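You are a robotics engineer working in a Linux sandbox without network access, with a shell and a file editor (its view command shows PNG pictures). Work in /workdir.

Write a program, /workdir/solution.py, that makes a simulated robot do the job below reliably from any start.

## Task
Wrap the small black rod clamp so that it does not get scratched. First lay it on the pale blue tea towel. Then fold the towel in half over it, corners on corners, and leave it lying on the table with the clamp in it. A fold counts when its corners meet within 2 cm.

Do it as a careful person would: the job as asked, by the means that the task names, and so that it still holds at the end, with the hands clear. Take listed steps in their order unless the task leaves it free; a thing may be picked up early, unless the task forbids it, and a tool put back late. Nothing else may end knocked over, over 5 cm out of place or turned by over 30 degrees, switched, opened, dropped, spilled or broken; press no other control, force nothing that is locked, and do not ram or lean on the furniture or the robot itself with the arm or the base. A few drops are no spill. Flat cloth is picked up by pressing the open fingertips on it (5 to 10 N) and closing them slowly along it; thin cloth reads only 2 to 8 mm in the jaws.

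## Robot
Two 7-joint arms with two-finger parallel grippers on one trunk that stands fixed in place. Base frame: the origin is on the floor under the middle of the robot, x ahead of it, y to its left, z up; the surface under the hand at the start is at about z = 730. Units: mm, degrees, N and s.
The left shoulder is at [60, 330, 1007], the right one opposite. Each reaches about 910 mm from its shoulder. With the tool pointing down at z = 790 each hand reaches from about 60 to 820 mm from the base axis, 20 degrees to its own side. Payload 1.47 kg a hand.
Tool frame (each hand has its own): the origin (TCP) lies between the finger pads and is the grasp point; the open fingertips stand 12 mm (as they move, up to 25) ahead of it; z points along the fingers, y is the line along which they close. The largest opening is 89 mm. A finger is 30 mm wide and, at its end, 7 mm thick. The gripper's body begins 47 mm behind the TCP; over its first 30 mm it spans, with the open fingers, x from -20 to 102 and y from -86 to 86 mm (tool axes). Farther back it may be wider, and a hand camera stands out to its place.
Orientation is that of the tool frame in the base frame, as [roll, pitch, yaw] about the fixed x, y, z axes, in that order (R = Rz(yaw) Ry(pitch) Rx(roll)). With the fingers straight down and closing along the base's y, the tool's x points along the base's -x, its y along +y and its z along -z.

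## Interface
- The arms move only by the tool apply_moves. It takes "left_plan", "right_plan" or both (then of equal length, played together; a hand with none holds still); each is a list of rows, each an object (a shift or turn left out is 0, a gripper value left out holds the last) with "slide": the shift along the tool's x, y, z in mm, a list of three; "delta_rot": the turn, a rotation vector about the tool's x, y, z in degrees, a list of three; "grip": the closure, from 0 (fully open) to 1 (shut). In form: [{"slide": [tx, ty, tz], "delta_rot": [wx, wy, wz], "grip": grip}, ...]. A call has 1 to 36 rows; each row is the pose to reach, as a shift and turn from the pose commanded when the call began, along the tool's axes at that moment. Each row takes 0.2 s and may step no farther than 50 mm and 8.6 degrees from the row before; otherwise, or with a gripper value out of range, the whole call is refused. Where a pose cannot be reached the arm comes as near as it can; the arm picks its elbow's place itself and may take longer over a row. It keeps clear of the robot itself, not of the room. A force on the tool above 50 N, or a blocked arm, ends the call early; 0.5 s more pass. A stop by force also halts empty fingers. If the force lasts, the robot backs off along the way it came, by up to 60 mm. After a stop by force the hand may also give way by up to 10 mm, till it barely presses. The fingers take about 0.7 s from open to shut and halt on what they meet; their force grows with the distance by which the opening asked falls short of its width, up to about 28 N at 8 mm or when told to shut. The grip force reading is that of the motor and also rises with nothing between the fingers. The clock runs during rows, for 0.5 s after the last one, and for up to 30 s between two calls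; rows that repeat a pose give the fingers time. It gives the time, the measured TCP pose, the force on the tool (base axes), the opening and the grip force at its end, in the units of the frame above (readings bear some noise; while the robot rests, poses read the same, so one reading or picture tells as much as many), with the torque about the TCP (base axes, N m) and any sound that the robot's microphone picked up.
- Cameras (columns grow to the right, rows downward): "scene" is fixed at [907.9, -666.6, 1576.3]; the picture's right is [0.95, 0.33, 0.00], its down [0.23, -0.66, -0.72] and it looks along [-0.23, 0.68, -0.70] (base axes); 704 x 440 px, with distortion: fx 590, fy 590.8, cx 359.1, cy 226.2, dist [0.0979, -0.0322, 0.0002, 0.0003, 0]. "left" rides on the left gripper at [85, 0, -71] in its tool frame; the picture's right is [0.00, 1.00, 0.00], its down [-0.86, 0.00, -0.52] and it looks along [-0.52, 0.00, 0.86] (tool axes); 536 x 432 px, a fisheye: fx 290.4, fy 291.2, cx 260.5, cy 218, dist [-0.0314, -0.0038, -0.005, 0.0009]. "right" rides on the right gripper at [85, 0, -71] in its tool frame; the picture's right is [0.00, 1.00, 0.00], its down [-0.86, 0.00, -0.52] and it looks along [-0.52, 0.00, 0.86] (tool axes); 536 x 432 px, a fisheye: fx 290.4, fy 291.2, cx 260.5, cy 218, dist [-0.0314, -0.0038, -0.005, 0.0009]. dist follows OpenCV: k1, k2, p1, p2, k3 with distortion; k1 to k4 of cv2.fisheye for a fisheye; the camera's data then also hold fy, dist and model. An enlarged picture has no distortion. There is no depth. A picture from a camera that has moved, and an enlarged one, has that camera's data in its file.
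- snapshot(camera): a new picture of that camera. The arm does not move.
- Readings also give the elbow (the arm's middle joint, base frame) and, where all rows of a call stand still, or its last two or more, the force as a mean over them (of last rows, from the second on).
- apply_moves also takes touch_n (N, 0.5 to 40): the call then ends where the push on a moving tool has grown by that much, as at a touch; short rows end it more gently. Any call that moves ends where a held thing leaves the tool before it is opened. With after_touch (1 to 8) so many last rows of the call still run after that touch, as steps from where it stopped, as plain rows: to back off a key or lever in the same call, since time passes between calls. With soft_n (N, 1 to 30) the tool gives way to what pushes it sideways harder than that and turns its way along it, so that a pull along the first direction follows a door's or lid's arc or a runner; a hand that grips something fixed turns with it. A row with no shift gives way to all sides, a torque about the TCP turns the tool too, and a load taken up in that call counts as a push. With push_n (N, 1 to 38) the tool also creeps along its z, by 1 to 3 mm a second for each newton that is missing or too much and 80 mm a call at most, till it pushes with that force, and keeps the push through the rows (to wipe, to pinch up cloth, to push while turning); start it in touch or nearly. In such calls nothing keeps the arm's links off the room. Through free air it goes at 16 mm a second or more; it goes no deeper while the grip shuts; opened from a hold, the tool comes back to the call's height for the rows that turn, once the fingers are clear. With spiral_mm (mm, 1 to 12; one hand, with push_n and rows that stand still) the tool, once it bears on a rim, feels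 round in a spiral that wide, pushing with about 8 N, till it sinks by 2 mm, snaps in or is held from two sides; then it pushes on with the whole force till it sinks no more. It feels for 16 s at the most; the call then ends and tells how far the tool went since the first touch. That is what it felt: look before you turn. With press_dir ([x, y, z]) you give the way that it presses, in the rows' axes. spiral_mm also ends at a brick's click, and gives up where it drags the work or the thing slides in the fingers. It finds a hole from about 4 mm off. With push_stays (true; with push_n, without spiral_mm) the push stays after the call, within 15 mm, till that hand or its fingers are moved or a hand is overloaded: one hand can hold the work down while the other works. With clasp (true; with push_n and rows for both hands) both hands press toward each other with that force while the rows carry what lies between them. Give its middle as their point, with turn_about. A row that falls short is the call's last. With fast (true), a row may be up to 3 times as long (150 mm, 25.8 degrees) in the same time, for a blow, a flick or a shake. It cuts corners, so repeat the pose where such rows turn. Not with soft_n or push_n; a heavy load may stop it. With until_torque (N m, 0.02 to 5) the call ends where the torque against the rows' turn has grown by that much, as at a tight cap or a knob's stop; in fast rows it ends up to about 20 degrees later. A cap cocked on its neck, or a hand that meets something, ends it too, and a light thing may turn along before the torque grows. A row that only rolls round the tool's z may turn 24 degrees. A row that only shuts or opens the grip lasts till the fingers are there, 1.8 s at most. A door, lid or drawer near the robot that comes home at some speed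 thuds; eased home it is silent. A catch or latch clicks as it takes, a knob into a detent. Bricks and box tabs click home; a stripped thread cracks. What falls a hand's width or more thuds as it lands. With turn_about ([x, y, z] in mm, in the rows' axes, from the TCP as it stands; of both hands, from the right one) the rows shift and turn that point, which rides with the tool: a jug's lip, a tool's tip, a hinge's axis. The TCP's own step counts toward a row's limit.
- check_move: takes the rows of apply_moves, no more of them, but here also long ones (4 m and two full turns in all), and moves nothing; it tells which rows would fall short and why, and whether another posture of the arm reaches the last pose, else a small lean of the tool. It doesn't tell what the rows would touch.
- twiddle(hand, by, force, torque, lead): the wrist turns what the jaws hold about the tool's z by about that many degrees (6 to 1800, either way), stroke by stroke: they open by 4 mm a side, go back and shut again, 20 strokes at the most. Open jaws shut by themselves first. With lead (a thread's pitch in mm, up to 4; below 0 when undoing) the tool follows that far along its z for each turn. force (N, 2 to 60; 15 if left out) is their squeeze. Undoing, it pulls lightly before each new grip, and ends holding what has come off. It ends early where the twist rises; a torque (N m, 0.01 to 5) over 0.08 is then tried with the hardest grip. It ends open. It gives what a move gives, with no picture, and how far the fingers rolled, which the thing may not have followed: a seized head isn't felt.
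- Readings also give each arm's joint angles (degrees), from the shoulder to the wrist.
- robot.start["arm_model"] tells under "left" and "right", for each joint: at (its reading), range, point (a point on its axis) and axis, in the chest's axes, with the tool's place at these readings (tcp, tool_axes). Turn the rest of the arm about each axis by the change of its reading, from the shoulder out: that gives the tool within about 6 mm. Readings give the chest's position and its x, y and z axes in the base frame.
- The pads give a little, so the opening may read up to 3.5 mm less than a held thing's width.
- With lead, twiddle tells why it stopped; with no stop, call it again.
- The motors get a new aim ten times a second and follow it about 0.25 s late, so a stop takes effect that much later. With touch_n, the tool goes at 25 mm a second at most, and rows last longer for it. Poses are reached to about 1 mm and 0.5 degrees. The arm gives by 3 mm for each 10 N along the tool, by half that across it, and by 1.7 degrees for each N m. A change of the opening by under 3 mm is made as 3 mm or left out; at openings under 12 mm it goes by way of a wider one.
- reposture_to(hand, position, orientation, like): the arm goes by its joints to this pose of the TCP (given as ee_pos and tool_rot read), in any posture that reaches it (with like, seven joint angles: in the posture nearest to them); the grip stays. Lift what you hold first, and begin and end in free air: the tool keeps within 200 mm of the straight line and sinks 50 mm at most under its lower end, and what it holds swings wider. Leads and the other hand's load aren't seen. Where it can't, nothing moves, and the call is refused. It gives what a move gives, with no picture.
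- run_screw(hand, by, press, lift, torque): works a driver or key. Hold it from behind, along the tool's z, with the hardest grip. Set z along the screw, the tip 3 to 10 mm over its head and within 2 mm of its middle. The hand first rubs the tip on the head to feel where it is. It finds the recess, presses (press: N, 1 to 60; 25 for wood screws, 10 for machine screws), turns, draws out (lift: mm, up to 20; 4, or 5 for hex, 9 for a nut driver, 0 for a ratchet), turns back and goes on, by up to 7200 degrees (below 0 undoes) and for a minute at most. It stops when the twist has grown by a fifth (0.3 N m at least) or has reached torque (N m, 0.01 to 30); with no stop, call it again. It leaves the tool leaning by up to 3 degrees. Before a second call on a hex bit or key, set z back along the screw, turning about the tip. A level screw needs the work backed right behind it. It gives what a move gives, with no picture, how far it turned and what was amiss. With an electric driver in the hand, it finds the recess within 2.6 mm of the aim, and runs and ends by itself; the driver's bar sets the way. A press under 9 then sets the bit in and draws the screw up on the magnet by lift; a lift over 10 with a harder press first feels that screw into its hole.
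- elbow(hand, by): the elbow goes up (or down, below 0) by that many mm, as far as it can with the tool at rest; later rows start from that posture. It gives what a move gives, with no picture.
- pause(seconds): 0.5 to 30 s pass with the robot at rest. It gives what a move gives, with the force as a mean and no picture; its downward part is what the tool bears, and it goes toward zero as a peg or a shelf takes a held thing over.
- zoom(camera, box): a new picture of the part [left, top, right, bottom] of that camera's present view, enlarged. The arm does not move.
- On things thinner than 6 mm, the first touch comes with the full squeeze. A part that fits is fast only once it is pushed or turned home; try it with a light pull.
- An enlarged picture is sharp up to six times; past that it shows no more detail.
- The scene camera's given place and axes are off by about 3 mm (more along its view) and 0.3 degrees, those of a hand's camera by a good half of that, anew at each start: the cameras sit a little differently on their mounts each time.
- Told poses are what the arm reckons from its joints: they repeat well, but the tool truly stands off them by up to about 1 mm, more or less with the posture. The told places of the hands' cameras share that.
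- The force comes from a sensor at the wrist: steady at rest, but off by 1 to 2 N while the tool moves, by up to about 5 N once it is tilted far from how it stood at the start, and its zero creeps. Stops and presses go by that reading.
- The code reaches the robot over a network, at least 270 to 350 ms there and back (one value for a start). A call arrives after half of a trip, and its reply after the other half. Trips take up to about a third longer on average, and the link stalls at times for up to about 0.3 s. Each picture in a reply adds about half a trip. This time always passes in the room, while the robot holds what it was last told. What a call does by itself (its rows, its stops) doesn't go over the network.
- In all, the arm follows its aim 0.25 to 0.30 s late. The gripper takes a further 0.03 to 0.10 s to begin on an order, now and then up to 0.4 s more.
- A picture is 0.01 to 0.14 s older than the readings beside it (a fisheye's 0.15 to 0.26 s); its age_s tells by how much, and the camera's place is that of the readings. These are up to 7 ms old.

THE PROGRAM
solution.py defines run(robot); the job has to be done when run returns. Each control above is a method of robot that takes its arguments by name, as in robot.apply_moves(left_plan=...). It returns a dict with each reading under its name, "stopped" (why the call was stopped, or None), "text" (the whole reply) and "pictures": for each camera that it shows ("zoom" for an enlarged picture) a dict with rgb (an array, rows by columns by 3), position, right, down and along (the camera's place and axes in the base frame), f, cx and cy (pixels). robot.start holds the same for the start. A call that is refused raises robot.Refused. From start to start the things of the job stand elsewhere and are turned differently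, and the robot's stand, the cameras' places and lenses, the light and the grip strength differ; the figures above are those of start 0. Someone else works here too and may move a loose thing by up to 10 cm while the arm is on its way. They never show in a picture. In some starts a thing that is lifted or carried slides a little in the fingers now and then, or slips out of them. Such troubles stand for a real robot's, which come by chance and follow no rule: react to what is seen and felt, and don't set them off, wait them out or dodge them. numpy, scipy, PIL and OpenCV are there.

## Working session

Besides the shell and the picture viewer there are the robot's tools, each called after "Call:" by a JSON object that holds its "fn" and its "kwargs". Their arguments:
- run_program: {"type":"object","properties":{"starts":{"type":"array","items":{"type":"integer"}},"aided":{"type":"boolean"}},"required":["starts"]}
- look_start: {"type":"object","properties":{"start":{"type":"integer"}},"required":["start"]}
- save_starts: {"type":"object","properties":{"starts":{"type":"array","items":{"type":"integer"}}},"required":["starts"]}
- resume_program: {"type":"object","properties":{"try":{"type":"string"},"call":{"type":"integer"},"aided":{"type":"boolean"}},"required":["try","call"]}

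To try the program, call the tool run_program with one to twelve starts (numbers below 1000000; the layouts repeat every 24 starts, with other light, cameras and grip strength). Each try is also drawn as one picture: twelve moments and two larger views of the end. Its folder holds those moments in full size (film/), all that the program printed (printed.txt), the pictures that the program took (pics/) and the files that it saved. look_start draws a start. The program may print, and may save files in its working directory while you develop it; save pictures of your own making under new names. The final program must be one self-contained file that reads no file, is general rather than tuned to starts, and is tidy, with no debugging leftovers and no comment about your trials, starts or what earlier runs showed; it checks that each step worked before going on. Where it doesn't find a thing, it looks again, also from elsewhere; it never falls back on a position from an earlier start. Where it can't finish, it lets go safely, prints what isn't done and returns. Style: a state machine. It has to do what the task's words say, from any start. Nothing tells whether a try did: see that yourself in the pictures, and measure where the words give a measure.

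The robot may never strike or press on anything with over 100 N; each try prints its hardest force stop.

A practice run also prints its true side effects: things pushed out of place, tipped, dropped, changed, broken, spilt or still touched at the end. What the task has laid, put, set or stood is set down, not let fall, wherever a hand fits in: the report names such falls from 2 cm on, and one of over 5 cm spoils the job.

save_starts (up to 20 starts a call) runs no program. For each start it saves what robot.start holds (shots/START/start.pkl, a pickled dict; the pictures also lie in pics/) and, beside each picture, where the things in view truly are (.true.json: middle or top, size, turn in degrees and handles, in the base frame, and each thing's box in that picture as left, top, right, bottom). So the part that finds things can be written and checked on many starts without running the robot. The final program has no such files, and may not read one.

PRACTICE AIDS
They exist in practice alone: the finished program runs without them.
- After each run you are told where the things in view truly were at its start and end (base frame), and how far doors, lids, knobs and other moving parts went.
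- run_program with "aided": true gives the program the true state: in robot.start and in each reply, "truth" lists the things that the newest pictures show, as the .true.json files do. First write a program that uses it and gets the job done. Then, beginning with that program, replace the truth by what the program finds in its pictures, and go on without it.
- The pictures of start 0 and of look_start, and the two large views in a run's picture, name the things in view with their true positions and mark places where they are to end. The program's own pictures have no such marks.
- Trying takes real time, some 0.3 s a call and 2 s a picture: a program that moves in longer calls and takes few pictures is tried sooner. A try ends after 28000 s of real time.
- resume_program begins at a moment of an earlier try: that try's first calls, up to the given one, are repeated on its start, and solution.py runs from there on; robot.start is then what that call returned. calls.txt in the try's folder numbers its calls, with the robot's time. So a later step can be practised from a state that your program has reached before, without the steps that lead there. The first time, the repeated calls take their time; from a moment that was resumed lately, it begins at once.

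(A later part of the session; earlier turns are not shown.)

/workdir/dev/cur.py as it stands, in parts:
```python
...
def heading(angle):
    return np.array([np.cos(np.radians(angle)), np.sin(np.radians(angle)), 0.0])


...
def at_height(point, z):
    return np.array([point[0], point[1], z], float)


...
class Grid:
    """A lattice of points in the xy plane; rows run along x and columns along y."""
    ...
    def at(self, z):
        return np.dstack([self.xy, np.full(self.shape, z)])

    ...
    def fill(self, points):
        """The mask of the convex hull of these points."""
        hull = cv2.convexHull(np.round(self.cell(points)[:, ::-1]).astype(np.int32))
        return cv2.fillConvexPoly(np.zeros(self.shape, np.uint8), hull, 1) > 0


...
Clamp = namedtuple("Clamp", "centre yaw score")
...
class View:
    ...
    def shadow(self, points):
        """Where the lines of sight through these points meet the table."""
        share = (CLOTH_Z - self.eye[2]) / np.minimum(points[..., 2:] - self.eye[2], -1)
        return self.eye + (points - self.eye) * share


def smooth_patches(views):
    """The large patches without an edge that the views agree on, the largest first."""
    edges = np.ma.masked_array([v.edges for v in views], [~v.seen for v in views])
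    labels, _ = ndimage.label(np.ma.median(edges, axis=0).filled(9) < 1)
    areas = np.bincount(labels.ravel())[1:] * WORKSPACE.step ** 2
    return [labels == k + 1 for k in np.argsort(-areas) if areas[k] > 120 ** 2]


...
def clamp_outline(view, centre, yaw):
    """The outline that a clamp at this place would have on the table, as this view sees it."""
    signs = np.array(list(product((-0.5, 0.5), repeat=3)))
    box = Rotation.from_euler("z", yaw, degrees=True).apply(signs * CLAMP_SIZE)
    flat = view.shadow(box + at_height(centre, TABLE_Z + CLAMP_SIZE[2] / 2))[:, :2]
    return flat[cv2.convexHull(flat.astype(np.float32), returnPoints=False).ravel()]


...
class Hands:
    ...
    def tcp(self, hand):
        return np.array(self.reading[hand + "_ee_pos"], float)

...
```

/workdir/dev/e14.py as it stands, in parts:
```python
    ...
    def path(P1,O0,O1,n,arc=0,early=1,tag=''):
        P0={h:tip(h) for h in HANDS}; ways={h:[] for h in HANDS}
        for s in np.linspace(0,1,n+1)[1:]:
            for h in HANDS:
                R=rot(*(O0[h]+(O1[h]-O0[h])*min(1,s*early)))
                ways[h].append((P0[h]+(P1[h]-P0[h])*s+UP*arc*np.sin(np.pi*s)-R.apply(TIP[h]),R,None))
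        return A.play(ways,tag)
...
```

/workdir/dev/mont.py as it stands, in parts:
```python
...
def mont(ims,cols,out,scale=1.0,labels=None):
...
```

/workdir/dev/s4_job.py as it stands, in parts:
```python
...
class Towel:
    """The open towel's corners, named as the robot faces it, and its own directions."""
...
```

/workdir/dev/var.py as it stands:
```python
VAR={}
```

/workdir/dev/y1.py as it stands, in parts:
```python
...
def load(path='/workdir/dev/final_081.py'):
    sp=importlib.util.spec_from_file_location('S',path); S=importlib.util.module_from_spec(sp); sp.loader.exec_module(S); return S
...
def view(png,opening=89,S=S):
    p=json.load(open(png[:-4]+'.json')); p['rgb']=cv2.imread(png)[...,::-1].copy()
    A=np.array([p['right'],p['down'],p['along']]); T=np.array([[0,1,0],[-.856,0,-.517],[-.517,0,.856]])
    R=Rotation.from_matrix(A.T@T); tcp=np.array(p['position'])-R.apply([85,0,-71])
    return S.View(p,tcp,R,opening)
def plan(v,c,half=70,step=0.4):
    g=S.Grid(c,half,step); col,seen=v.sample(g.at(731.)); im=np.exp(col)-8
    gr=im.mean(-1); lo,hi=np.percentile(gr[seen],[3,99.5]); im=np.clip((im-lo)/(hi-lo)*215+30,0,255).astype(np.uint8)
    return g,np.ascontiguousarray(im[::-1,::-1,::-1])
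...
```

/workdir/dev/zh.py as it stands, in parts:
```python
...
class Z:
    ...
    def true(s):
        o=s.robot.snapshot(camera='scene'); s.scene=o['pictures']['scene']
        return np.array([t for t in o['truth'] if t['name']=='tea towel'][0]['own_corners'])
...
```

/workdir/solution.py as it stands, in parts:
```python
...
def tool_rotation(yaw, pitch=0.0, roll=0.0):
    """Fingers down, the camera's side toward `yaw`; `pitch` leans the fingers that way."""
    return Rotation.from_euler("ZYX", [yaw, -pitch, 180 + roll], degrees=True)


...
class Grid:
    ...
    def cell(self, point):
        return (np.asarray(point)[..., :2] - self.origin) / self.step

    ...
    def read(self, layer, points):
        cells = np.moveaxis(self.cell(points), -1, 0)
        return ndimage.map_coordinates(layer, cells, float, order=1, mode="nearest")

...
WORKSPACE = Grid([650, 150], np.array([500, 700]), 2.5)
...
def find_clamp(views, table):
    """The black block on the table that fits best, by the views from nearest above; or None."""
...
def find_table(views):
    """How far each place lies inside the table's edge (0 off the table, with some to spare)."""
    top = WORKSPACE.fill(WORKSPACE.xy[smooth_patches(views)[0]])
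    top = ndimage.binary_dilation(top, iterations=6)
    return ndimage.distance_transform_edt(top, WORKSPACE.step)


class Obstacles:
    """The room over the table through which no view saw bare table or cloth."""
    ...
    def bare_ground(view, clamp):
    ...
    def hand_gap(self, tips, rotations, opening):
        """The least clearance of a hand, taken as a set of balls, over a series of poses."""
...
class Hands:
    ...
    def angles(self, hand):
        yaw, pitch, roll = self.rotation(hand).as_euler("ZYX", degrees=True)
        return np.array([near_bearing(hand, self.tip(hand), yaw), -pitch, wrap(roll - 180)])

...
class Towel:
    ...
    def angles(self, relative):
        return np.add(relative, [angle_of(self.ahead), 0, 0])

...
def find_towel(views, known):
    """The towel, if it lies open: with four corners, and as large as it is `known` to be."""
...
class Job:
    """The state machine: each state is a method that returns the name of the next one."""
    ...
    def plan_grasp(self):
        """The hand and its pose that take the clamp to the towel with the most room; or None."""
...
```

View /workdir/runs/097_start83/film.png

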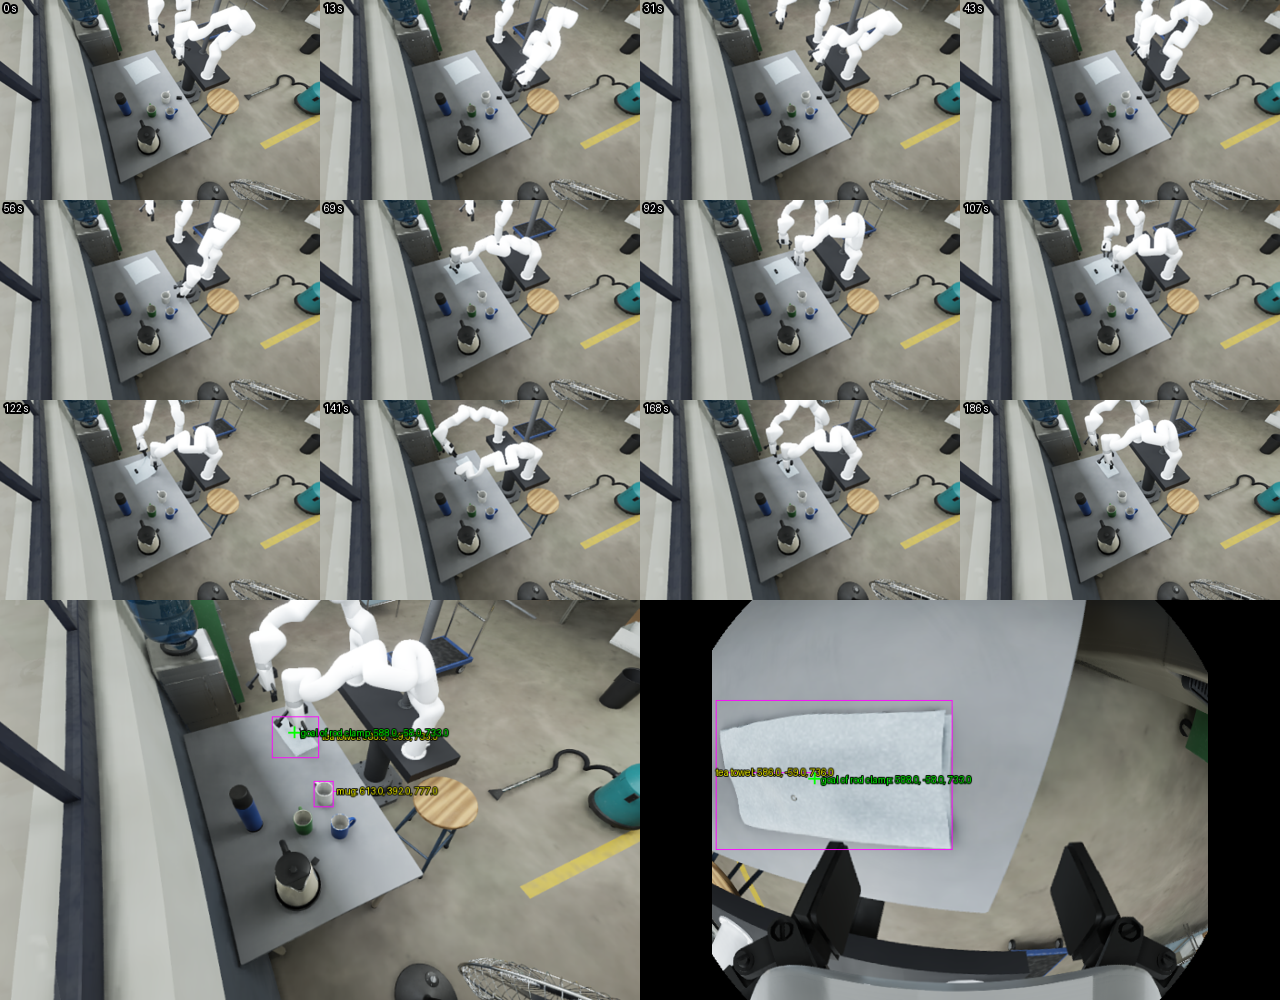

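```bash
cd /workdir; cut -c1-260 runs/097_start83/calls.txt | head -45; cat dev/mont.py; cat dev/build.py
```

```text
1 1.1 s apply_moves
2 5.2 s reposture_to
3 8.9 s reposture_to
4 9.2 s snapshot
5 9.8 s snapshot
6 13.0 s apply_moves
7 13.3 s snapshot
8 13.8 s snapshot
9 16.6 s apply_moves
10 16.9 s snapshot
11 19.9 s apply_moves
12 20.2 s snapshot
13 20.8 s snapshot
14 23.3 s apply_moves
15 23.6 s snapshot
16 25.6 s apply_moves
17 26.0 s snapshot
18 29.2 s apply_moves
19 29.5 s snapshot
20 30.8 s apply_moves
21 33.4 s apply_moves
22 35.1 s reposture_to
23 36.2 s reposture_to
24 43.4 s apply_moves
25 45.4 s apply_moves
26 47.2 s apply_moves
27 47.6 s snapshot
28 49.8 s apply_moves
29 50.1 s snapshot
30 53.1 s apply_moves
31 54.5 s apply_moves
32 56.1 s apply_moves
33 63.0 s apply_moves
34 65.8 s apply_moves
35 67.1 s apply_moves
36 68.7 s apply_moves
37 71.7 s apply_moves
38 75.8 s apply_moves
39 78.3 s reposture_to
40 79.3 s reposture_to
41 82.5 s apply_moves
42 82.8 s snapshot
43 83.3 s snapshot
44 85.7 s apply_moves
45 86.0 s snapshot
import sys,cv2,numpy as np
def mont(ims,cols,out,scale=1.0,labels=None):
    h=max(i.shape[0] for i in ims); w=max(i.shape[1] for i in ims)
    rows=(len(ims)+cols-1)//cols
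    M=np.zeros((rows*h,cols*w,3),np.uint8)
    for k,i in enumerate(ims):
        i=i.copy()
        if labels: cv2.putText(i,str(labels[k]),(5,25),0,0.8,(0,255,255),2)
        M[(k//cols)*h:(k//cols)*h+i.shape[0],(k%cols)*w:(k%cols)*w+i.shape[1]]=i
    if scale!=1: M=cv2.resize(M,None,fx=scale,fy=scale,interpolation=cv2.INTER_AREA)
    cv2.imwrite(out,M)
import sys,re
src=''.join(open('/workdir/dev/'+f).read() for f in ['s1_head.py','s2_see.py','s3_move.py','s4_job.py'])
if 'final' not in sys.argv:
    job=src[src.index('class Job'):]
    states=sorted(set(re.findall(r'"([a-z_]+)"',job))&set(re.findall(r'    def ([a-z_]+)\(self\)',job)))
    import glob,pickle,os
    ids={tuple(round(float(x),1) for x in pickle.load(open(d+'/start.pkl','rb'))['pictures']['scene']['position']):int(os.path.basename(d)) for d in glob.glob('/workdir/shots/*')}
    src+='\nIDS=%r\n'%ids+open('/workdir/dev/var.py').read()
    src+='\nSTATES=%r\n'%states+open('/workdir/dev/hook.py').read()
    for f in sys.argv[1:]: src+=open('/workdir/dev/'+f).read()
open('/workdir/solution.py','w').write(src)
compile(src,'solution.py','exec')
```

```bash
cd /workdir; cat > dev/o1.py <<'EOF'
import sys; sys.path.insert(0,'/workdir/dev')
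from y1 import *
import y1
S=load('/workdir/solution.py')
d=sys.argv[1]
fs=sorted(glob.glob(f'/workdir/runs/{d}/pics/*_left.png')+glob.glob(f'/workdir/runs/{d}/pics/*_right.png'))
fs=[f for f in fs if not f.split('/')[-1].startswith('000')][:10]
views=[view(f,89,S) for f in fs]
towel=S.find_towel(views,None); table=S.find_table(views); clamp=S.find_clamp(views,table)
print(towel.centre,clamp)
ob=S.Obstacles(views,table,clamp)
class R: start=None; Refused=Exception
j=S.Job(R); j.towel,j.clamp,j.obstacles=towel,clamp,ob
g=j.plan_grasp(); print(g.hand,g.tip,g.angles,g.width,g.yaws[[0,-1]])
rots=[S.tool_rotation(y,g.angles[1]) for y in g.yaws]
print([round(ob.hand_gap([p],[r],g.width)) for p,r in zip(g.way,rots)])
ims=[];lb=[]
for f,v in zip(fs,views):
    im=np.clip(np.exp(v.plan)-8,0,255).astype(np.uint8)[...,::-1].copy(); im[~v.seen]=0
    b=ob.bare_ground(v,clamp); e=b^S.ndimage.binary_erosion(b); im[e]=(0,0,255)
    ims.append(np.ascontiguousarray(im[60:300,240:520][::-1,::-1])); lb.append(f.split('/')[-1][:5])
h=((ob.room<0)*(ob.HEIGHTS-730)).max(-1)
hm=ob.grid.read(h,S.WORKSPACE.xy); im=cv2.applyColorMap(np.clip(hm,0,255).astype(np.uint8),cv2.COLORMAP_JET)
for p in g.way:
    c=S.WORKSPACE.cell(p).astype(int); cv2.circle(im,(c[1],c[0]),1,(255,255,255),-1)
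ims.append(np.ascontiguousarray(im[60:300,240:520][::-1,::-1])); lb.append('h')
mont(ims,4,'/workdir/v/a.png',1.2,lb)
mont([cv2.imread(f) for f in fs],4,'/workdir/v/b.png',0.65,lb)
EOF
python3 dev/o1.py 097_start83
```

```text
[657.52453613 -46.78463745 731.        ] Clamp(centre=array([458.9357188, 462.5377834, 742.       ]), yaw=np.float64(152.18650505870937), score=np.float64(0.680623802640693))
left [458.9357188  462.5377834  741.13030215] (np.float64(-27.813494941290614), 20, 0) 24.0 [-27.81349494 -80.83891565]
[111, 109, 109, 110, 112, 115, 118, 120, 123, 128, 133, 137, 135, 132, 129, 126, 125, 125, 127, 129, 133, 137, 142, 148, 155, 164, 173, 182, 191, 200, 209, 218, 223, 224, 224, 225, 227, 228, 232, 235, 239, 242, 244, 245, 247, 249, 253, 259, 265, 269, 272, 274]
```

View /workdir/v/a.png

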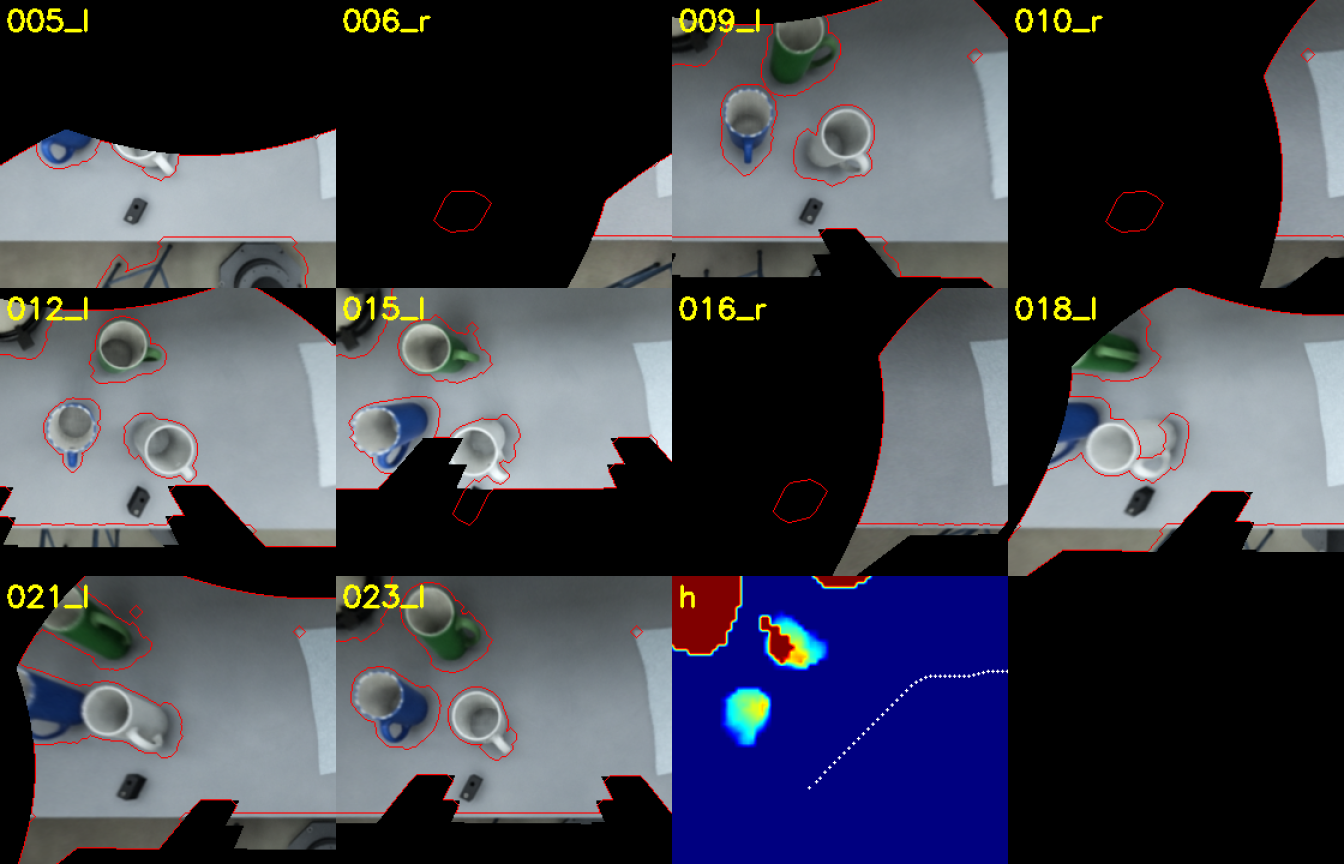

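```bash
cd /workdir; nproc; ls shots | tr '\n' ' '; echo; ls shots/11/pics; python3 -c "
import json
for c in ('scene','left'):
    print(json.dumps(json.load(open('shots/11/pics/000_%s.true.json'%c)))[:1500])
"; for d in runs/*; do n=$(ls $d/pics 2>/dev/null | grep -E '^(005_left|006_right|009_left|010_right|012_left|015_left|016_right|018_left|021_left|023_left).png' | wc -l); [ $n = 10 ] && echo -n "$(basename $d) "; done; echo; ls runs/071_start35 runs/071_start35/pics | head -40
```

```text
2
0 1 10 11 12 13 14 15 16 17 18 19 2 20 21 22 23 24 25 26 27 28 29 3 30 31 32 33 34 35 36 37 38 39 4 5 6 7 8 9 
000_left.json
000_left.png
000_left.true.json
000_right.json
000_right.png
000_right.true.json
000_scene.json
000_scene.png
000_scene.true.json
{"time_s": 0.0, "things": [{"name": "rod clamp", "centre": [455.0, 461.0, 742.0], "size": [50.0, 24.0, 24.0], "yaw": 152.0, "tilt": 0, "foot_top_z": [730.0, 754.0], "box": [392, 193, 404, 202]}, {"name": "tea towel", "centre": [649.0, -51.0, 731.0], "corners": [[525.0, -222.0, 731.0], [823.0, -171.0, 731.0], [778.0, 129.0, 731.0], [480.0, 79.0, 731.0]], "top_z": 733.0, "own_corners": [[778.0, 129.0, 731.0], [480.0, 79.0, 731.0], [525.0, -222.0, 731.0], [823.0, -171.0, 731.0]], "lies_open": 1.0, "box": [253, 128, 339, 195]}, {"name": "tea table top", "top": [765.0, 300.0, 730.0], "size": [1184.0, 734.0], "yaw": -90.0}, {"name": "mug", "centre": [570.0, 419.0, 777.0], "size": [116.0, 78.0, 95.0], "yaw": -140.0, "tilt": 0, "foot_top_z": [730.0, 825.0], "handles": [[529.0, 385.0, 785.0]], "box": [365, 188, 384, 218]}]}
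{"time_s": 0.0, "things": [{"name": "rod clamp", "centre": [455.0, 461.0, 742.0], "size": [50.0, 24.0, 24.0], "yaw": 152.0, "tilt": 0, "foot_top_z": [730.0, 754.0], "box": [417, 142, 454, 185]}, {"name": "tea towel", "centre": [649.0, -51.0, 731.0], "corners": [[525.0, -222.0, 731.0], [823.0, -171.0, 731.0], [778.0, 129.0, 731.0], [480.0, 79.0, 731.0]], "top_z": 733.0, "own_corners": [[778.0, 129.0, 731.0], [480.0, 79.0, 731.0], [525.0, -222.0, 731.0], [823.0, -171.0, 731.0]], "lies_open": 1.0, "box": [38, 170, 226, 326]}, {"name": "tea table top", "top": [765.0, 300.0, 730.0], "size": [1184.0, 734.0], "yaw": -90.0}, {"name": "mug", "centre": [570.0, 419.0, 777.0], "size": [116.0, 78.0, 95.0], "yaw": -140.0, "tilt": 0, "foot_top_z": [730.0, 825.0], "handles": [[529.0, 385.0, 785.0]], "box": [377, 213, 445, 292]}]}
028_start11 028_start20 028_start21 028_start8 030_start0 030_start2 030_start20 030_start21 030_start6 030_start8 031_start0 031_start20 031_start7 031_start8 031_start9 032_start1 032_start12 032_start13 032_start14 032_start15 032_start16 032_start17 032_start19 032_start2 051_start11 051_start13 051_start15 051_start20 051_start21 051_start22 051_start23 051_start3 051_start6 051_start7 053_start7 054_start13 054_start14 054_start15 054_start20 054_start23 054_start25 054_start27 054_start36 071_start14 071_start17 071_start2 071_start24 071_start31 071_start33 071_start34 071_start35 071_start37 071_start39 071_start6 074_start11 074_start8 075_start6 075_start8 081_start48 081_start49 081_start50 081_start52 081_start53 081_start54 081_start55 081_start56 081_start57 081_start58 081_start59 082_start60 082_start62 082_start63 082_start64 082_start65 082_start66 082_start67 082_start68 082_start69 082_start70 082_start71 097_start72 097_start73 097_start74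 097_start75 097_start76 097_start77 097_start78 097_start79 097_start80 097_start81 097_start82 097_start83 
runs/071_start35:
calls.txt
film
film.png
log.txt
pics
printed.txt
solution.py
views.pkl

runs/071_start35/pics:
000_left.json
000_left.png
000_right.json
000_right.png
000_scene.json
000_scene.png
005_left.json
005_left.png
006_right.json
006_right.png
009_left.json
009_left.png
010_right.json
010_right.png
012_left.json
012_left.png
015_left.json
015_left.png
016_right.json
016_right.png
018_left.json
018_left.png
021_left.json
021_left.png
023_left.json
023_left.png
033_left.json
033_left.png
036_left.json
```

```bash
cd /workdir; python3 -c "
import json,glob
for k in range(24):
    seen={}
    for s in (k,k+24):
      for f in glob.glob(f'shots/{s}/pics/*.true.json'):
        for t in json.load(open(f))['things']:
            if 'centre' in t and t['name']!='tea towel': seen[(t['name'],tuple(t['centre']))]=t
    print(k,[(n,[int(x) for x in c[:2]],t.get('size')) if n!='rod clamp' else (n,[int(x) for x in c[:2]]) for (n,c),t in seen.items()])
"
cat > dev/o2.py <<'EOF'
# cache the survey of each run
import sys,os,pickle; sys.path.insert(0,'/workdir/dev')
from y1 import *
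S=load('/workdir/solution.py')
N='005_left 006_right 009_left 010_right 012_left 015_left 016_right 018_left 021_left 023_left'.split()
def survey(d,S=S):
    fs=sorted(glob.glob(f'/workdir/runs/{d}/pics/*_left.png')+glob.glob(f'/workdir/runs/{d}/pics/*_right.png'))
    fs=[f for f in fs if not f.split('/')[-1].startswith('000')][:10]
    return fs,[view(f,89,S) for f in fs]
def runs():
    out={}
    for d in sorted(os.listdir('/workdir/runs')):
        if d[:3] in('028','030','031','032','051','053','054','071','074','075','081','082','097','098','099') and len(glob.glob(f'/workdir/runs/{d}/pics/*.png'))>=13:
            out[int(d.split('start')[1])]=d
    return out
if __name__=='__main__':
    print(runs())
EOF
python3 dev/o2.py
```

```text
0 [('rod clamp', [397, -37]), ('mug', [443, 330], [116.0, 78.0, 95.0]), ('mug', [623, 400], [116.0, 78.0, 95.0]), ('flask cup', [900, 400], [74.0, 72.0, 66.0]), ('vacuum flask', [900, 400], [76.0, 76.0, 253.0]), ('mug', [473, 500], [116.0, 78.0, 95.0])]
1 [('rod clamp', [620, 289]), ('mug', [520, 400], [116.0, 78.0, 95.0]), ('mug', [700, 470], [116.0, 78.0, 95.0]), ('mug', [550, 570], [116.0, 78.0, 95.0]), ('flask cup', [900, 350], [74.0, 72.0, 66.0]), ('vacuum flask', [900, 350], [76.0, 76.0, 253.0])]
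2 [('rod clamp', [347, 319]), ('mug', [470, 369], [116.0, 78.0, 95.0]), ('mug', [650, 439], [116.0, 78.0, 95.0]), ('mug', [500, 539], [116.0, 78.0, 95.0]), ('flask cup', [850, 400], [74.0, 72.0, 66.0]), ('vacuum flask', [850, 400], [76.0, 76.0, 253.0])]
3 [('rod clamp', [763, 228]), ('mug', [506, 380], [116.0, 78.0, 95.0]), ('mug', [686, 450], [116.0, 78.0, 95.0]), ('mug', [536, 550], [116.0, 78.0, 95.0])]
4 [('rod clamp', [352, 212]), ('mug', [525, 280], [116.0, 78.0, 95.0]), ('mug', [556, 450], [116.0, 78.0, 95.0]), ('mug', [706, 350], [116.0, 78.0, 95.0]), ('flask cup', [850, 350], [74.0, 72.0, 66.0]), ('vacuum flask', [850, 350], [76.0, 76.0, 253.0])]
5 [('rod clamp', [700, 269]), ('mug', [632, 550], [116.0, 78.0, 95.0])]
6 [('rod clamp', [436, 205]), ('mug', [569, 380], [116.0, 78.0, 95.0]), ('mug', [599, 550], [116.0, 78.0, 95.0]), ('mug', [749, 450], [116.0, 78.0, 95.0]), ('flask cup', [850, 450], [74.0, 72.0, 66.0]), ('vacuum flask', [850, 450], [76.0, 76.0, 253.0])]
7 [('rod clamp', [550, 234]), ('mug', [640, 380], [116.0, 78.0, 95.0]), ('mug', [670, 550], [116.0, 78.0, 95.0])]
8 [('rod clamp', [372, 387]), ('mug', [520, 421], [116.0, 78.0, 95.0]), ('mug', [700, 491], [116.0, 78.0, 95.0]), ('mug', [550, 591], [116.0, 78.0, 95.0]), ('flask cup', [900, 450], [74.0, 72.0, 66.0]), ('vacuum flask', [900, 450], [76.0, 76.0, 253.0])]
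9 [('rod clamp', [477, 218]), ('mug', [553, 380], [116.0, 78.0, 95.0]), ('mug', [583, 550], [116.0, 78.0, 95.0]), ('mug', [733, 450], [116.0, 78.0, 95.0])]
10 [('rod clamp', [576, 151]), ('mug', [453, 280], [116.0, 78.0, 95.0]), ('mug', [633, 350], [116.0, 78.0, 95.0]), ('mug', [483, 450], [116.0, 78.0, 95.0])]
11 [('rod clamp', [455, 461]), ('mug', [570, 419], [116.0, 78.0, 95.0])]
12 [('rod clamp', [564, 238]), ('mug', [431, 330], [116.0, 78.0, 95.0]), ('mug', [461, 500], [116.0, 78.0, 95.0]), ('mug', [612, 400], [116.0, 78.0, 95.0])]
13 [('rod clamp', [401, 284]), ('mug', [520, 299], [116.0, 78.0, 95.0]), ('mug', [550, 469], [116.0, 78.0, 95.0]), ('mug', [700, 369], [116.0, 78.0, 95.0]), ('flask cup', [900, 400], [74.0, 72.0, 66.0]), ('vacuum flask', [900, 400], [76.0, 76.0, 253.0])]
14 [('rod clamp', [370, 155]), ('mug', [562, 330], [116.0, 78.0, 95.0]), ('mug', [592, 500], [116.0, 78.0, 95.0]), ('mug', [743, 400], [116.0, 78.0, 95.0])]
15 [('rod clamp', [690, 260]), ('kettle switch', [724, 632], None), ('mug', [550, 506], [116.0, 78.0, 95.0]), ('kettle lid', [821, 684], None), ('kettle', [820, 656], [219.0, 156.0, 196.0]), ('kettle base', [820, 688], [179.0, 179.0, 23.0]), ('mug', [700, 405], [116.0, 78.0, 95.0]), ('mug', [520, 335], [116.0, 78.0, 95.0])]
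16 [('rod clamp', [700, 175]), ('mug', [628, 500], [116.0, 78.0, 95.0]), ('mug', [598, 330], [116.0, 78.0, 95.0]), ('kettle switch', [724, 682], None)]
17 [('rod clamp', [441, 254]), ('mug', [520, 447], [116.0, 78.0, 95.0]), ('water cooler cold paddle', [835, -595], None)]
18 [('rod clamp', [361, 236]), ('flask cup', [850, 400], [74.0, 72.0, 66.0]), ('mug', [470, 431], [116.0, 78.0, 95.0]), ('vacuum flask', [850, 400], [76.0, 76.0, 253.0]), ('mug', [650, 501], [116.0, 78.0, 95.0]), ('mug', [500, 601], [116.0, 78.0, 95.0])]
19 [('rod clamp', [623, 149]), ('mug', [477, 330], [116.0, 78.0, 95.0]), ('mug', [657, 400], [116.0, 78.0, 95.0]), ('mug', [507, 500], [116.0, 78.0, 95.0])]
20 [('rod clamp', [308, 137]), ('mug', [470, 250], [116.0, 78.0, 95.0]), ('mug', [650, 320], [116.0, 78.0, 95.0]), ('mug', [500, 421], [116.0, 78.0, 95.0]), ('flask cup', [850, 350], [74.0, 72.0, 66.0]), ('vacuum flask', [850, 350], [76.0, 76.0, 253.0])]
21 [('rod clamp', [680, 387]), ('mug', [500, 589], [116.0, 78.0, 95.0]), ('mug', [470, 418], [116.0, 78.0, 95.0]), ('mug', [650, 489], [116.0, 78.0, 95.0]), ('kettle switch', [674, 682], None)]
22 [('rod clamp', [579, 348]), ('mug', [459, 380], [116.0, 78.0, 95.0]), ('mug', [489, 550], [116.0, 78.0, 95.0]), ('mug', [639, 450], [116.0, 78.0, 95.0])]
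23 [('rod clamp', [751, 379]), ('mug', [550, 583], [116.0, 78.0, 95.0]), ('mug', [520, 412], [116.0, 78.0, 95.0])]
{11: '074_start11', 20: '054_start20', 21: '051_start21', 8: '075_start8', 0: '031_start0', 2: '071_start2', 3: '075_start3', 6: '075_start6', 7: '053_start7', 9: '031_start9', 1: '032_start1', 10: '071_start10', 12: '032_start12', 13: '054_start13', 14: '071_start14', 15: '054_start15', 16: '032_start16', 17: '071_start17', 19: '032_start19', 4: '032_start4', 5: '032_start5', 18: '051_start18', 22: '051_start22', 23: '054_start23', 25: '054_start25', 27: '054_start27', 29: '054_start29', 32: '054_start32', 35: '071_start35', 36: '054_start36', 24: '071_start24', 31: '071_start31', 33: '071_start33', 34: '071_start34', 37: '071_start37', 39: '071_start39', 48: '081_start48', 49: '081_start49', 50: '081_start50', 51: '081_start51', 52: '081_start52', 53: '081_start53', 54: '081_start54', 55: '081_start55', 56: '081_start56', 57: '081_start57', 58: '081_start58', 59: '081_start59', 60: '082_start60', 61: '082_start61', 62: '082_start62', 63: '082_start63', 64: '082_start64', 65: '082_start65', 66: '082_start66', 67: '082_start67', 68: '082_start68', 69: '082_start69', 70: '082_start70', 71: '082_start71', 72: '097_start72', 73: '097_start73', 74: '097_start74', 75: '097_start75', 76: '097_start76', 77: '097_start77', 78: '097_start78', 79: '097_start79', 80: '097_start80', 81: '097_start81', 82: '097_start82', 83: '097_start83'}
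```

```bash
cd /workdir; python3 -c "
import json,glob
for k in (0,1,2,6,9,11,15,21,22):
    seen={}
    for s in (k,k+24):
      for f in glob.glob(f'shots/{s}/pics/*.true.json'):
        for t in json.load(open(f))['things']:
            if t['name']=='mug': seen[tuple(t['centre'])]=t
    print(k,[(c[:2],t['yaw'],t.get('handles')) for c,t in sorted(seen.items())])
"
cat > dev/o3.py <<'EOF'
import sys,os,pickle; sys.path.insert(0,'/workdir/dev')
from o2 import *
from multiprocessing import Pool
os.makedirs('/tmp/oc',exist_ok=True)
def job(kd):
    k,d=kd
    fs,views=survey(d)
    try:
        towel=S.find_towel(views,None); table=S.find_table(views); clamp=S.find_clamp(views,table)
        pickle.dump(dict(corners=np.array([towel.far['right'],towel.far['left'],towel.near['left'],towel.near['right']]),table=table.astype(np.float32),clamp=tuple(clamp),d=d),open(f'/tmp/oc/{k}.pkl','wb'))
        return k,np.round(clamp.centre[:2]),[np.round(v.tcp[:2]) for v in views][2]
    except Exception as e: return k,repr(e)
if __name__=='__main__':
    with Pool(2) as p:
        for r in p.imap(job,sorted(runs().items())): print(r[0],r[1],*r[2:],end=' | ')
EOF
time OMP_NUM_THREADS=1 python3 dev/o3.py
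```

```text
0 [((443.0, 330.0), -140.0, [[402.0, 296.0, 785.0]]), ((473.0, 500.0), 180.0, [[420.0, 500.0, 785.0]]), ((623.0, 400.0), -100.0, [[614.0, 347.0, 785.0]])]
1 [((520.0, 400.0), -140.0, [[479.0, 366.0, 785.0]]), ((550.0, 570.0), 180.0, [[497.0, 570.0, 785.0]]), ((700.0, 470.0), -100.0, [[691.0, 417.0, 785.0]])]
2 [((470.0, 369.0), -140.0, [[429.0, 335.0, 785.0]]), ((500.0, 539.0), 180.0, [[447.0, 539.0, 785.0]]), ((650.0, 439.0), -100.0, [[641.0, 386.0, 785.0]])]
6 [((569.0, 380.0), -140.0, [[528.0, 346.0, 785.0]]), ((599.0, 550.0), 180.0, [[546.0, 550.0, 785.0]]), ((749.0, 450.0), -100.0, [[740.0, 397.0, 785.0]])]
9 [((553.0, 380.0), -140.0, [[512.0, 346.0, 785.0]]), ((583.0, 550.0), 180.0, [[530.0, 550.0, 785.0]]), ((733.0, 450.0), -100.0, [[724.0, 397.0, 785.0]])]
11 [((570.0, 419.0), -140.0, [[529.0, 385.0, 785.0]])]
15 [((520.0, 335.0), -140.0, [[479.0, 301.0, 785.0]]), ((550.0, 506.0), 180.0, [[497.0, 506.0, 785.0]]), ((700.0, 405.0), -100.0, [[691.0, 352.0, 785.0]])]
21 [((470.0, 418.0), -140.0, [[429.0, 384.0, 785.0]]), ((500.0, 589.0), 180.0, [[447.0, 589.0, 785.0]]), ((650.0, 489.0), -100.0, [[641.0, 436.0, 785.0]])]
22 [((459.0, 380.0), -140.0, [[418.0, 346.0, 785.0]]), ((489.0, 550.0), 180.0, [[435.0, 550.0, 785.0]]), ((639.0, 450.0), -100.0, [[630.0, 398.0, 785.0]])]
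0 [397. -36.] [429. 601.] | 1 [620. 289.] [428. 600.] | 2 [349. 321.] [429. 600.] | 3 [766. 229.] [429. 600.] | 4 [351. 215.] [429. 599.] | 5 [700. 268.] [428. 600.] | 6 [439. 207.] [429. 600.] | 7 [552. 235.] [428. 600.] | 8 [375. 388.] [430. 600.] | 9 [475. 219.] [429. 599.] | 10 [577. 153.] [430. 601.] | 11 [456. 465.] [429. 601.] | 12 [565. 240.] [428. 600.] | 13 [401. 282.] [429. 599.] | 14 [371. 155.] [428. 601.] | 15 [692. 261.] [429. 600.] | 16 [699. 173.] [429. 598.] | 17 [443. 255.] [429. 601.] | 18 [362. 240.] [428. 600.] | 19 [625. 148.] [428. 601.] | 20 [310. 136.] [429. 601.] | 21 [680. 389.] [429. 600.] | 22 [579. 349.] [428. 600.] | 23 [749. 383.] [429. 600.] | 24 [396. -34.] [428. 601.] | 25 [619. 293.] [429. 601.] | 27 [764. 229.] [429. 601.] | 29 [703. 270.] [429. 600.] | 31 [552. 236.] [429. 599.] | 32 [374. 388.] [428. 601.] | 33 [477. 220.] [430. 599.] | 34 [580. 151.] [429. 600.] | 35 [454. 463.] [427. 600.] | 36 [567. 237.] [428. 601.] | 37 [403. 292.] [427. 600.] | 39 [691. 262.] [428. 599.] | 48 [395. -34.] [428. 601.] | 49 [619. 289.] [428. 598.] | 50 [348. 317.] [428. 600.] | 51 [768. 234.] [429. 601.] | 52 [351. 215.] [428. 601.] | 53 [701. 273.] [428. 601.] | 54 [437. 203.] [428. 601.] | 55 [550. 236.] [429. 601.] | 56 [371. 386.] [429. 600.] | 57 [480. 220.] [430. 600.] | 58 [577. 153.] [428. 600.] | 59 [456. 462.] [428. 601.] | 60 [568. 235.] [430. 600.] | 61 [401. 286.] [429. 600.] | 62 [371. 157.] [427. 600.] | 63 [691. 263.] [427. 601.] | 64 [701. 177.] [428. 599.] | 65 [441. 254.] [429. 600.] | 66 [360. 239.] [429. 600.] | 67 [625. 148.] [427. 600.] | 68 [306. 134.] [430. 600.] | 69 [680. 391.] [429. 600.] | 70 [583. 348.] [430. 599.] | 71 [752. 378.] [429. 599.] | 72 [398. -34.] [430. 600.] | 73 [621. 290.] [429. 599.] | 74 [350. 321.]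 [428. 601.] | 75 [763. 227.] [429. 600.] | 76 [354. 215.] [428. 599.] | 77 [700. 270.] [428. 601.] | 78 [436. 208.] [430. 600.] | 79 [553. 234.] [429. 600.] | 80 [376. 387.] [429. 600.] | 81 [476. 216.] [429. 600.] | 82 [578. 151.] [429. 600.] | 83 [459. 463.] [429. 599.] | 
real	2m37.286s
user	5m6.925s
sys	0m1.930s
```

```bash
cd /workdir; cat > dev/o4.py <<'EOF'
import sys,os,pickle; sys.path.insert(0,'/workdir/dev')
from o2 import *
from multiprocessing import Pool
from scipy import ndimage
W=S.WORKSPACE
def mugs(k):
    k%=24; seen={}
    for s in (k,k+24):
        for f in glob.glob(f'/workdir/shots/{s}/pics/*.true.json'):
            for t in json.load(open(f))['things']:
                if t['name']=='mug': seen[round(t['yaw'])]=np.array(t['centre'][:2])
    off={-140:(0,0),180:(30,170),-180:(30,170),-100:(180,70)}
    y,c=next(iter(seen.items())); c0=c-off[y]
    return [(c0+off[y]-19*S.heading(y)[:2],y) for y in (-140,180,-100)]
def surface(m):
    c,y=m; P=[]
    for z in (740,760,780,800,822):
        P+=[S.at_height(c+38*S.heading(a)[:2],z) for a in range(0,360,15)]
    H=[S.at_height(c+r*S.heading(y)[:2],z) for r,z in ((50,810),(65,805),(75,785),(65,762),(50,755))]
    return np.array(P),np.array(H)
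class Truth(S.Obstacles):
    def __init__(s,k): s.m=mugs(k); s.H=np.vstack([surface(m)[1] for m in s.m])
    def gap(s,p):
        g=np.linalg.norm(p[...,None,:]-s.H,axis=-1).min(-1)-4
        for c,_ in s.m:
            r=np.linalg.norm(p[...,:2]-c,axis=-1)-39; h=p[...,2]-825
            g=np.minimum(g,np.where((r>0)&(h>0),np.hypot(r,h),np.maximum(r,h)))
        return g
def build(ob,votes,looks,table,rule):
    free,seen=rule(votes,looks),looks>0
    ob.inland=W.read(table,ob.grid.xy)
    if isinstance(free,tuple): free,ffree=free
    else: ffree=free
    feet=(ob.inland>35)&(seen&~ffree)[...,:4].all(-1)
    feet=ndimage.binary_opening(feet,np.ones((3,3)))
    solid=~free&(ndimage.distance_transform_edt(~feet)*10<45)[...,None]
    solid&=np.minimum.accumulate(ndimage.binary_dilation(solid,np.ones((5,5,1))),2)
    ob.room=(ndimage.distance_transform_edt(~solid)-0.5)*10
def bare0(v,clamp): return S.Obstacles.bare_ground(v,clamp)
def bare1(v,clamp,r=8):
    bare=np.zeros(W.shape,bool)
    for patch in S.smooth_patches([v]):
        if np.ptp(np.median(v.plan[patch],0))<0.45: bare|=patch
    outline=W.fill(S.clamp_outline(v,clamp.centre,clamp.yaw))
    bare|=ndimage.binary_dilation(outline,iterations=5)
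    bare=ndimage.binary_closing(bare,iterations=4)
    disc=cv2.getStructuringElement(cv2.MORPH_ELLIPSE,(2*r+1,2*r+1))
    return cv2.morphologyEx((bare|~v.seen).astype(np.uint8),cv2.MORPH_OPEN,disc).astype(bool)&bare
RULES={'any':lambda v,l:v>0,'q5':lambda v,l:v>0.2*l,'q4':lambda v,l:v>0.25*l,'q3':lambda v,l:v>0.34*l}
def score(ob,k,C,plan=True):
    out=[]
    for m in mugs(k):
        P,H=surface(m); out+=[ob.gap(P).max(),ob.gap(H).max()]
    class R: start=None; Refused=Exception
    j=S.Job(R); j.towel,j.clamp,j.obstacles=S.Towel(C['corners']),S.Clamp(*C['clamp']),ob
    g=j.plan_grasp(); T=Truth(k)
    col=[g.tip+S.UP*z for z in (0,25,60,120)]; r0=[S.tool_rotation(*g.angles)]*4
    rots=[S.tool_rotation(y,g.angles[1]) for y in g.yaws]
    tg=min(T.hand_gap(col,r0,g.width+28),T.hand_gap(g.way,rots,g.width))
    mg=min(ob.hand_gap(col,r0,g.width+28),ob.hand_gap(g.way,rots,g.width))
    return dict(miss=out,tg=tg,mg=mg,g=(g.hand[0],round(g.angles[0]),g.angles[1],int(g.width)),vol=int((ob.room<0).sum()))
def job(k):
    C=pickle.load(open(f'/tmp/oc/{k}.pkl','rb')); fs,views=survey(C['d']); clamp=S.Clamp(*C['clamp'])
    ob=S.Obstacles.__new__(S.Obstacles); ob.grid=S.Grid(W.xy.mean((0,1)),np.array([490,690]),10.)
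    vox=np.stack([ob.grid.at(z) for z in ob.HEIGHTS],2); res={}; store={}
    sp=[v.shadow(vox) for v in views]
    vis=np.array([(W.read(v.seen,s)>0.5)&(vox[...,2]<v.eye[2]-60) for v,s in zip(views,sp)]); looks=vis.sum(0)
    for bn,b in (('b0',bare0),('b1',bare1)):
        fr=np.array([vi&(W.read(b(v,clamp),s)>0.5) for v,s,vi in zip(views,sp,vis)]); votes=fr.sum(0)
        store[bn]=votes.astype(np.int8)
        for rn in ('any','q5','q3'):
            build(ob,votes,looks,C['table'],RULES[rn]); res[bn+rn]=score(ob,k,C)
    np.savez_compressed(f'/tmp/oc/{k}.npz',looks=looks.astype(np.int8),**store)
    return k,res
def report(R):
    for n in next(iter(R.values())):
        M=np.array([r[n]['miss'] for r in R.values()]); tg=np.array([r[n]['tg'] for r in R.values()]); ks=np.array(list(R))
        print(n,'body miss pct50/90/max',np.percentile(M[:,::2],[50,90,100]).round(),'>15:',(M[:,::2]>15).sum(),'>40:',(M[:,::2]>40).sum(),'handle',np.percentile(M[:,1::2],[50,90,100]).round(),'vol',int(np.median([r[n]['vol'] for r in R.values()])),'wide',sum(r[n]['g'][3]>30 for r in R.values()))
        print('   lowest true gaps',[(int(ks[i]),round(tg[i]),round(R[ks[i]][n]['mg'])) for i in np.argsort(tg)[:12]])
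if __name__=='__main__':
    with Pool(2) as p: R=dict(p.map(job,sorted(runs())))
    pickle.dump(R,open('/tmp/oc/R.pkl','wb')); report(R)
EOF
time OMP_NUM_THREADS=1 python3 dev/o4.py
```

```text
b0any body miss pct50/90/max [  0.  10. 154.] >15: 18 >40: 11 handle [ -3.   2. 177.] vol 17717 wide 2
   lowest true gaps [(83, -21, 90), (61, -2, 116), (23, 19, 18), (71, 22, 14), (74, 27, 18), (2, 27, 19), (69, 28, 22), (50, 29, 24), (21, 30, 20), (63, 32, 25), (22, 32, 26), (39, 33, 26)]
b0q5 body miss pct50/90/max [-1.  2. 45.] >15: 3 >40: 1 handle [-4. -1.  5.] vol 18569 wide 3
   lowest true gaps [(22, 21, 15), (70, 22, 14), (23, 23, 16), (71, 25, 15), (2, 27, 14), (50, 29, 16), (69, 30, 15), (21, 32, 14), (63, 32, 25), (39, 33, 26), (15, 34, 26), (80, 37, 31)]
b0q3 body miss pct50/90/max [-2. -0.  9.] >15: 0 >40: 0 handle [-5. -2.  5.] vol 24906 wide 3
   lowest true gaps [(70, 20, 14), (23, 23, 15), (71, 29, 18), (69, 30, 4), (21, 32, 3), (63, 32, 16), (22, 32, 5), (39, 33, 21), (15, 34, 22), (80, 37, 31), (8, 38, 32), (32, 39, 33)]
b1any body miss pct50/90/max [ -0.   6. 154.] >15: 13 >40: 4 handle [ -3.   0. 177.] vol 19209 wide 2
   lowest true gaps [(83, -21, 90), (23, 19, 18), (71, 22, 14), (74, 27, 18), (2, 27, 19), (69, 28, 22), (50, 29, 20), (21, 30, 20), (63, 32, 25), (22, 32, 26), (39, 33, 26), (70, 34, 23)]
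b1q5 body miss pct50/90/max [-2.  1. 24.] >15: 2 >40: 0 handle [-4. -2.  5.] vol 19992 wide 3
   lowest true gaps [(22, 21, 15), (70, 22, 14), (23, 23, 15), (71, 25, 14), (2, 27, 14), (50, 29, 16), (69, 30, 15), (21, 32, 14), (63, 32, 25), (39, 33, 26), (15, 34, 26), (80, 37, 31)]
b1q3 body miss pct50/90/max [-3. -1.  7.] >15: 0 >40: 0 handle [-5. -2.  5.] vol 25444 wide 3
   lowest true gaps [(70, 22, 16), (23, 23, 15), (71, 29, 18), (69, 30, 4), (21, 32, 3), (63, 32, 15), (22, 32, 5), (39, 33, 21), (15, 34, 22), (80, 37, 31), (8, 38, 27), (32, 39, 32)]
real	1m22.382s
user	2m38.712s
sys	0m3.484s
```

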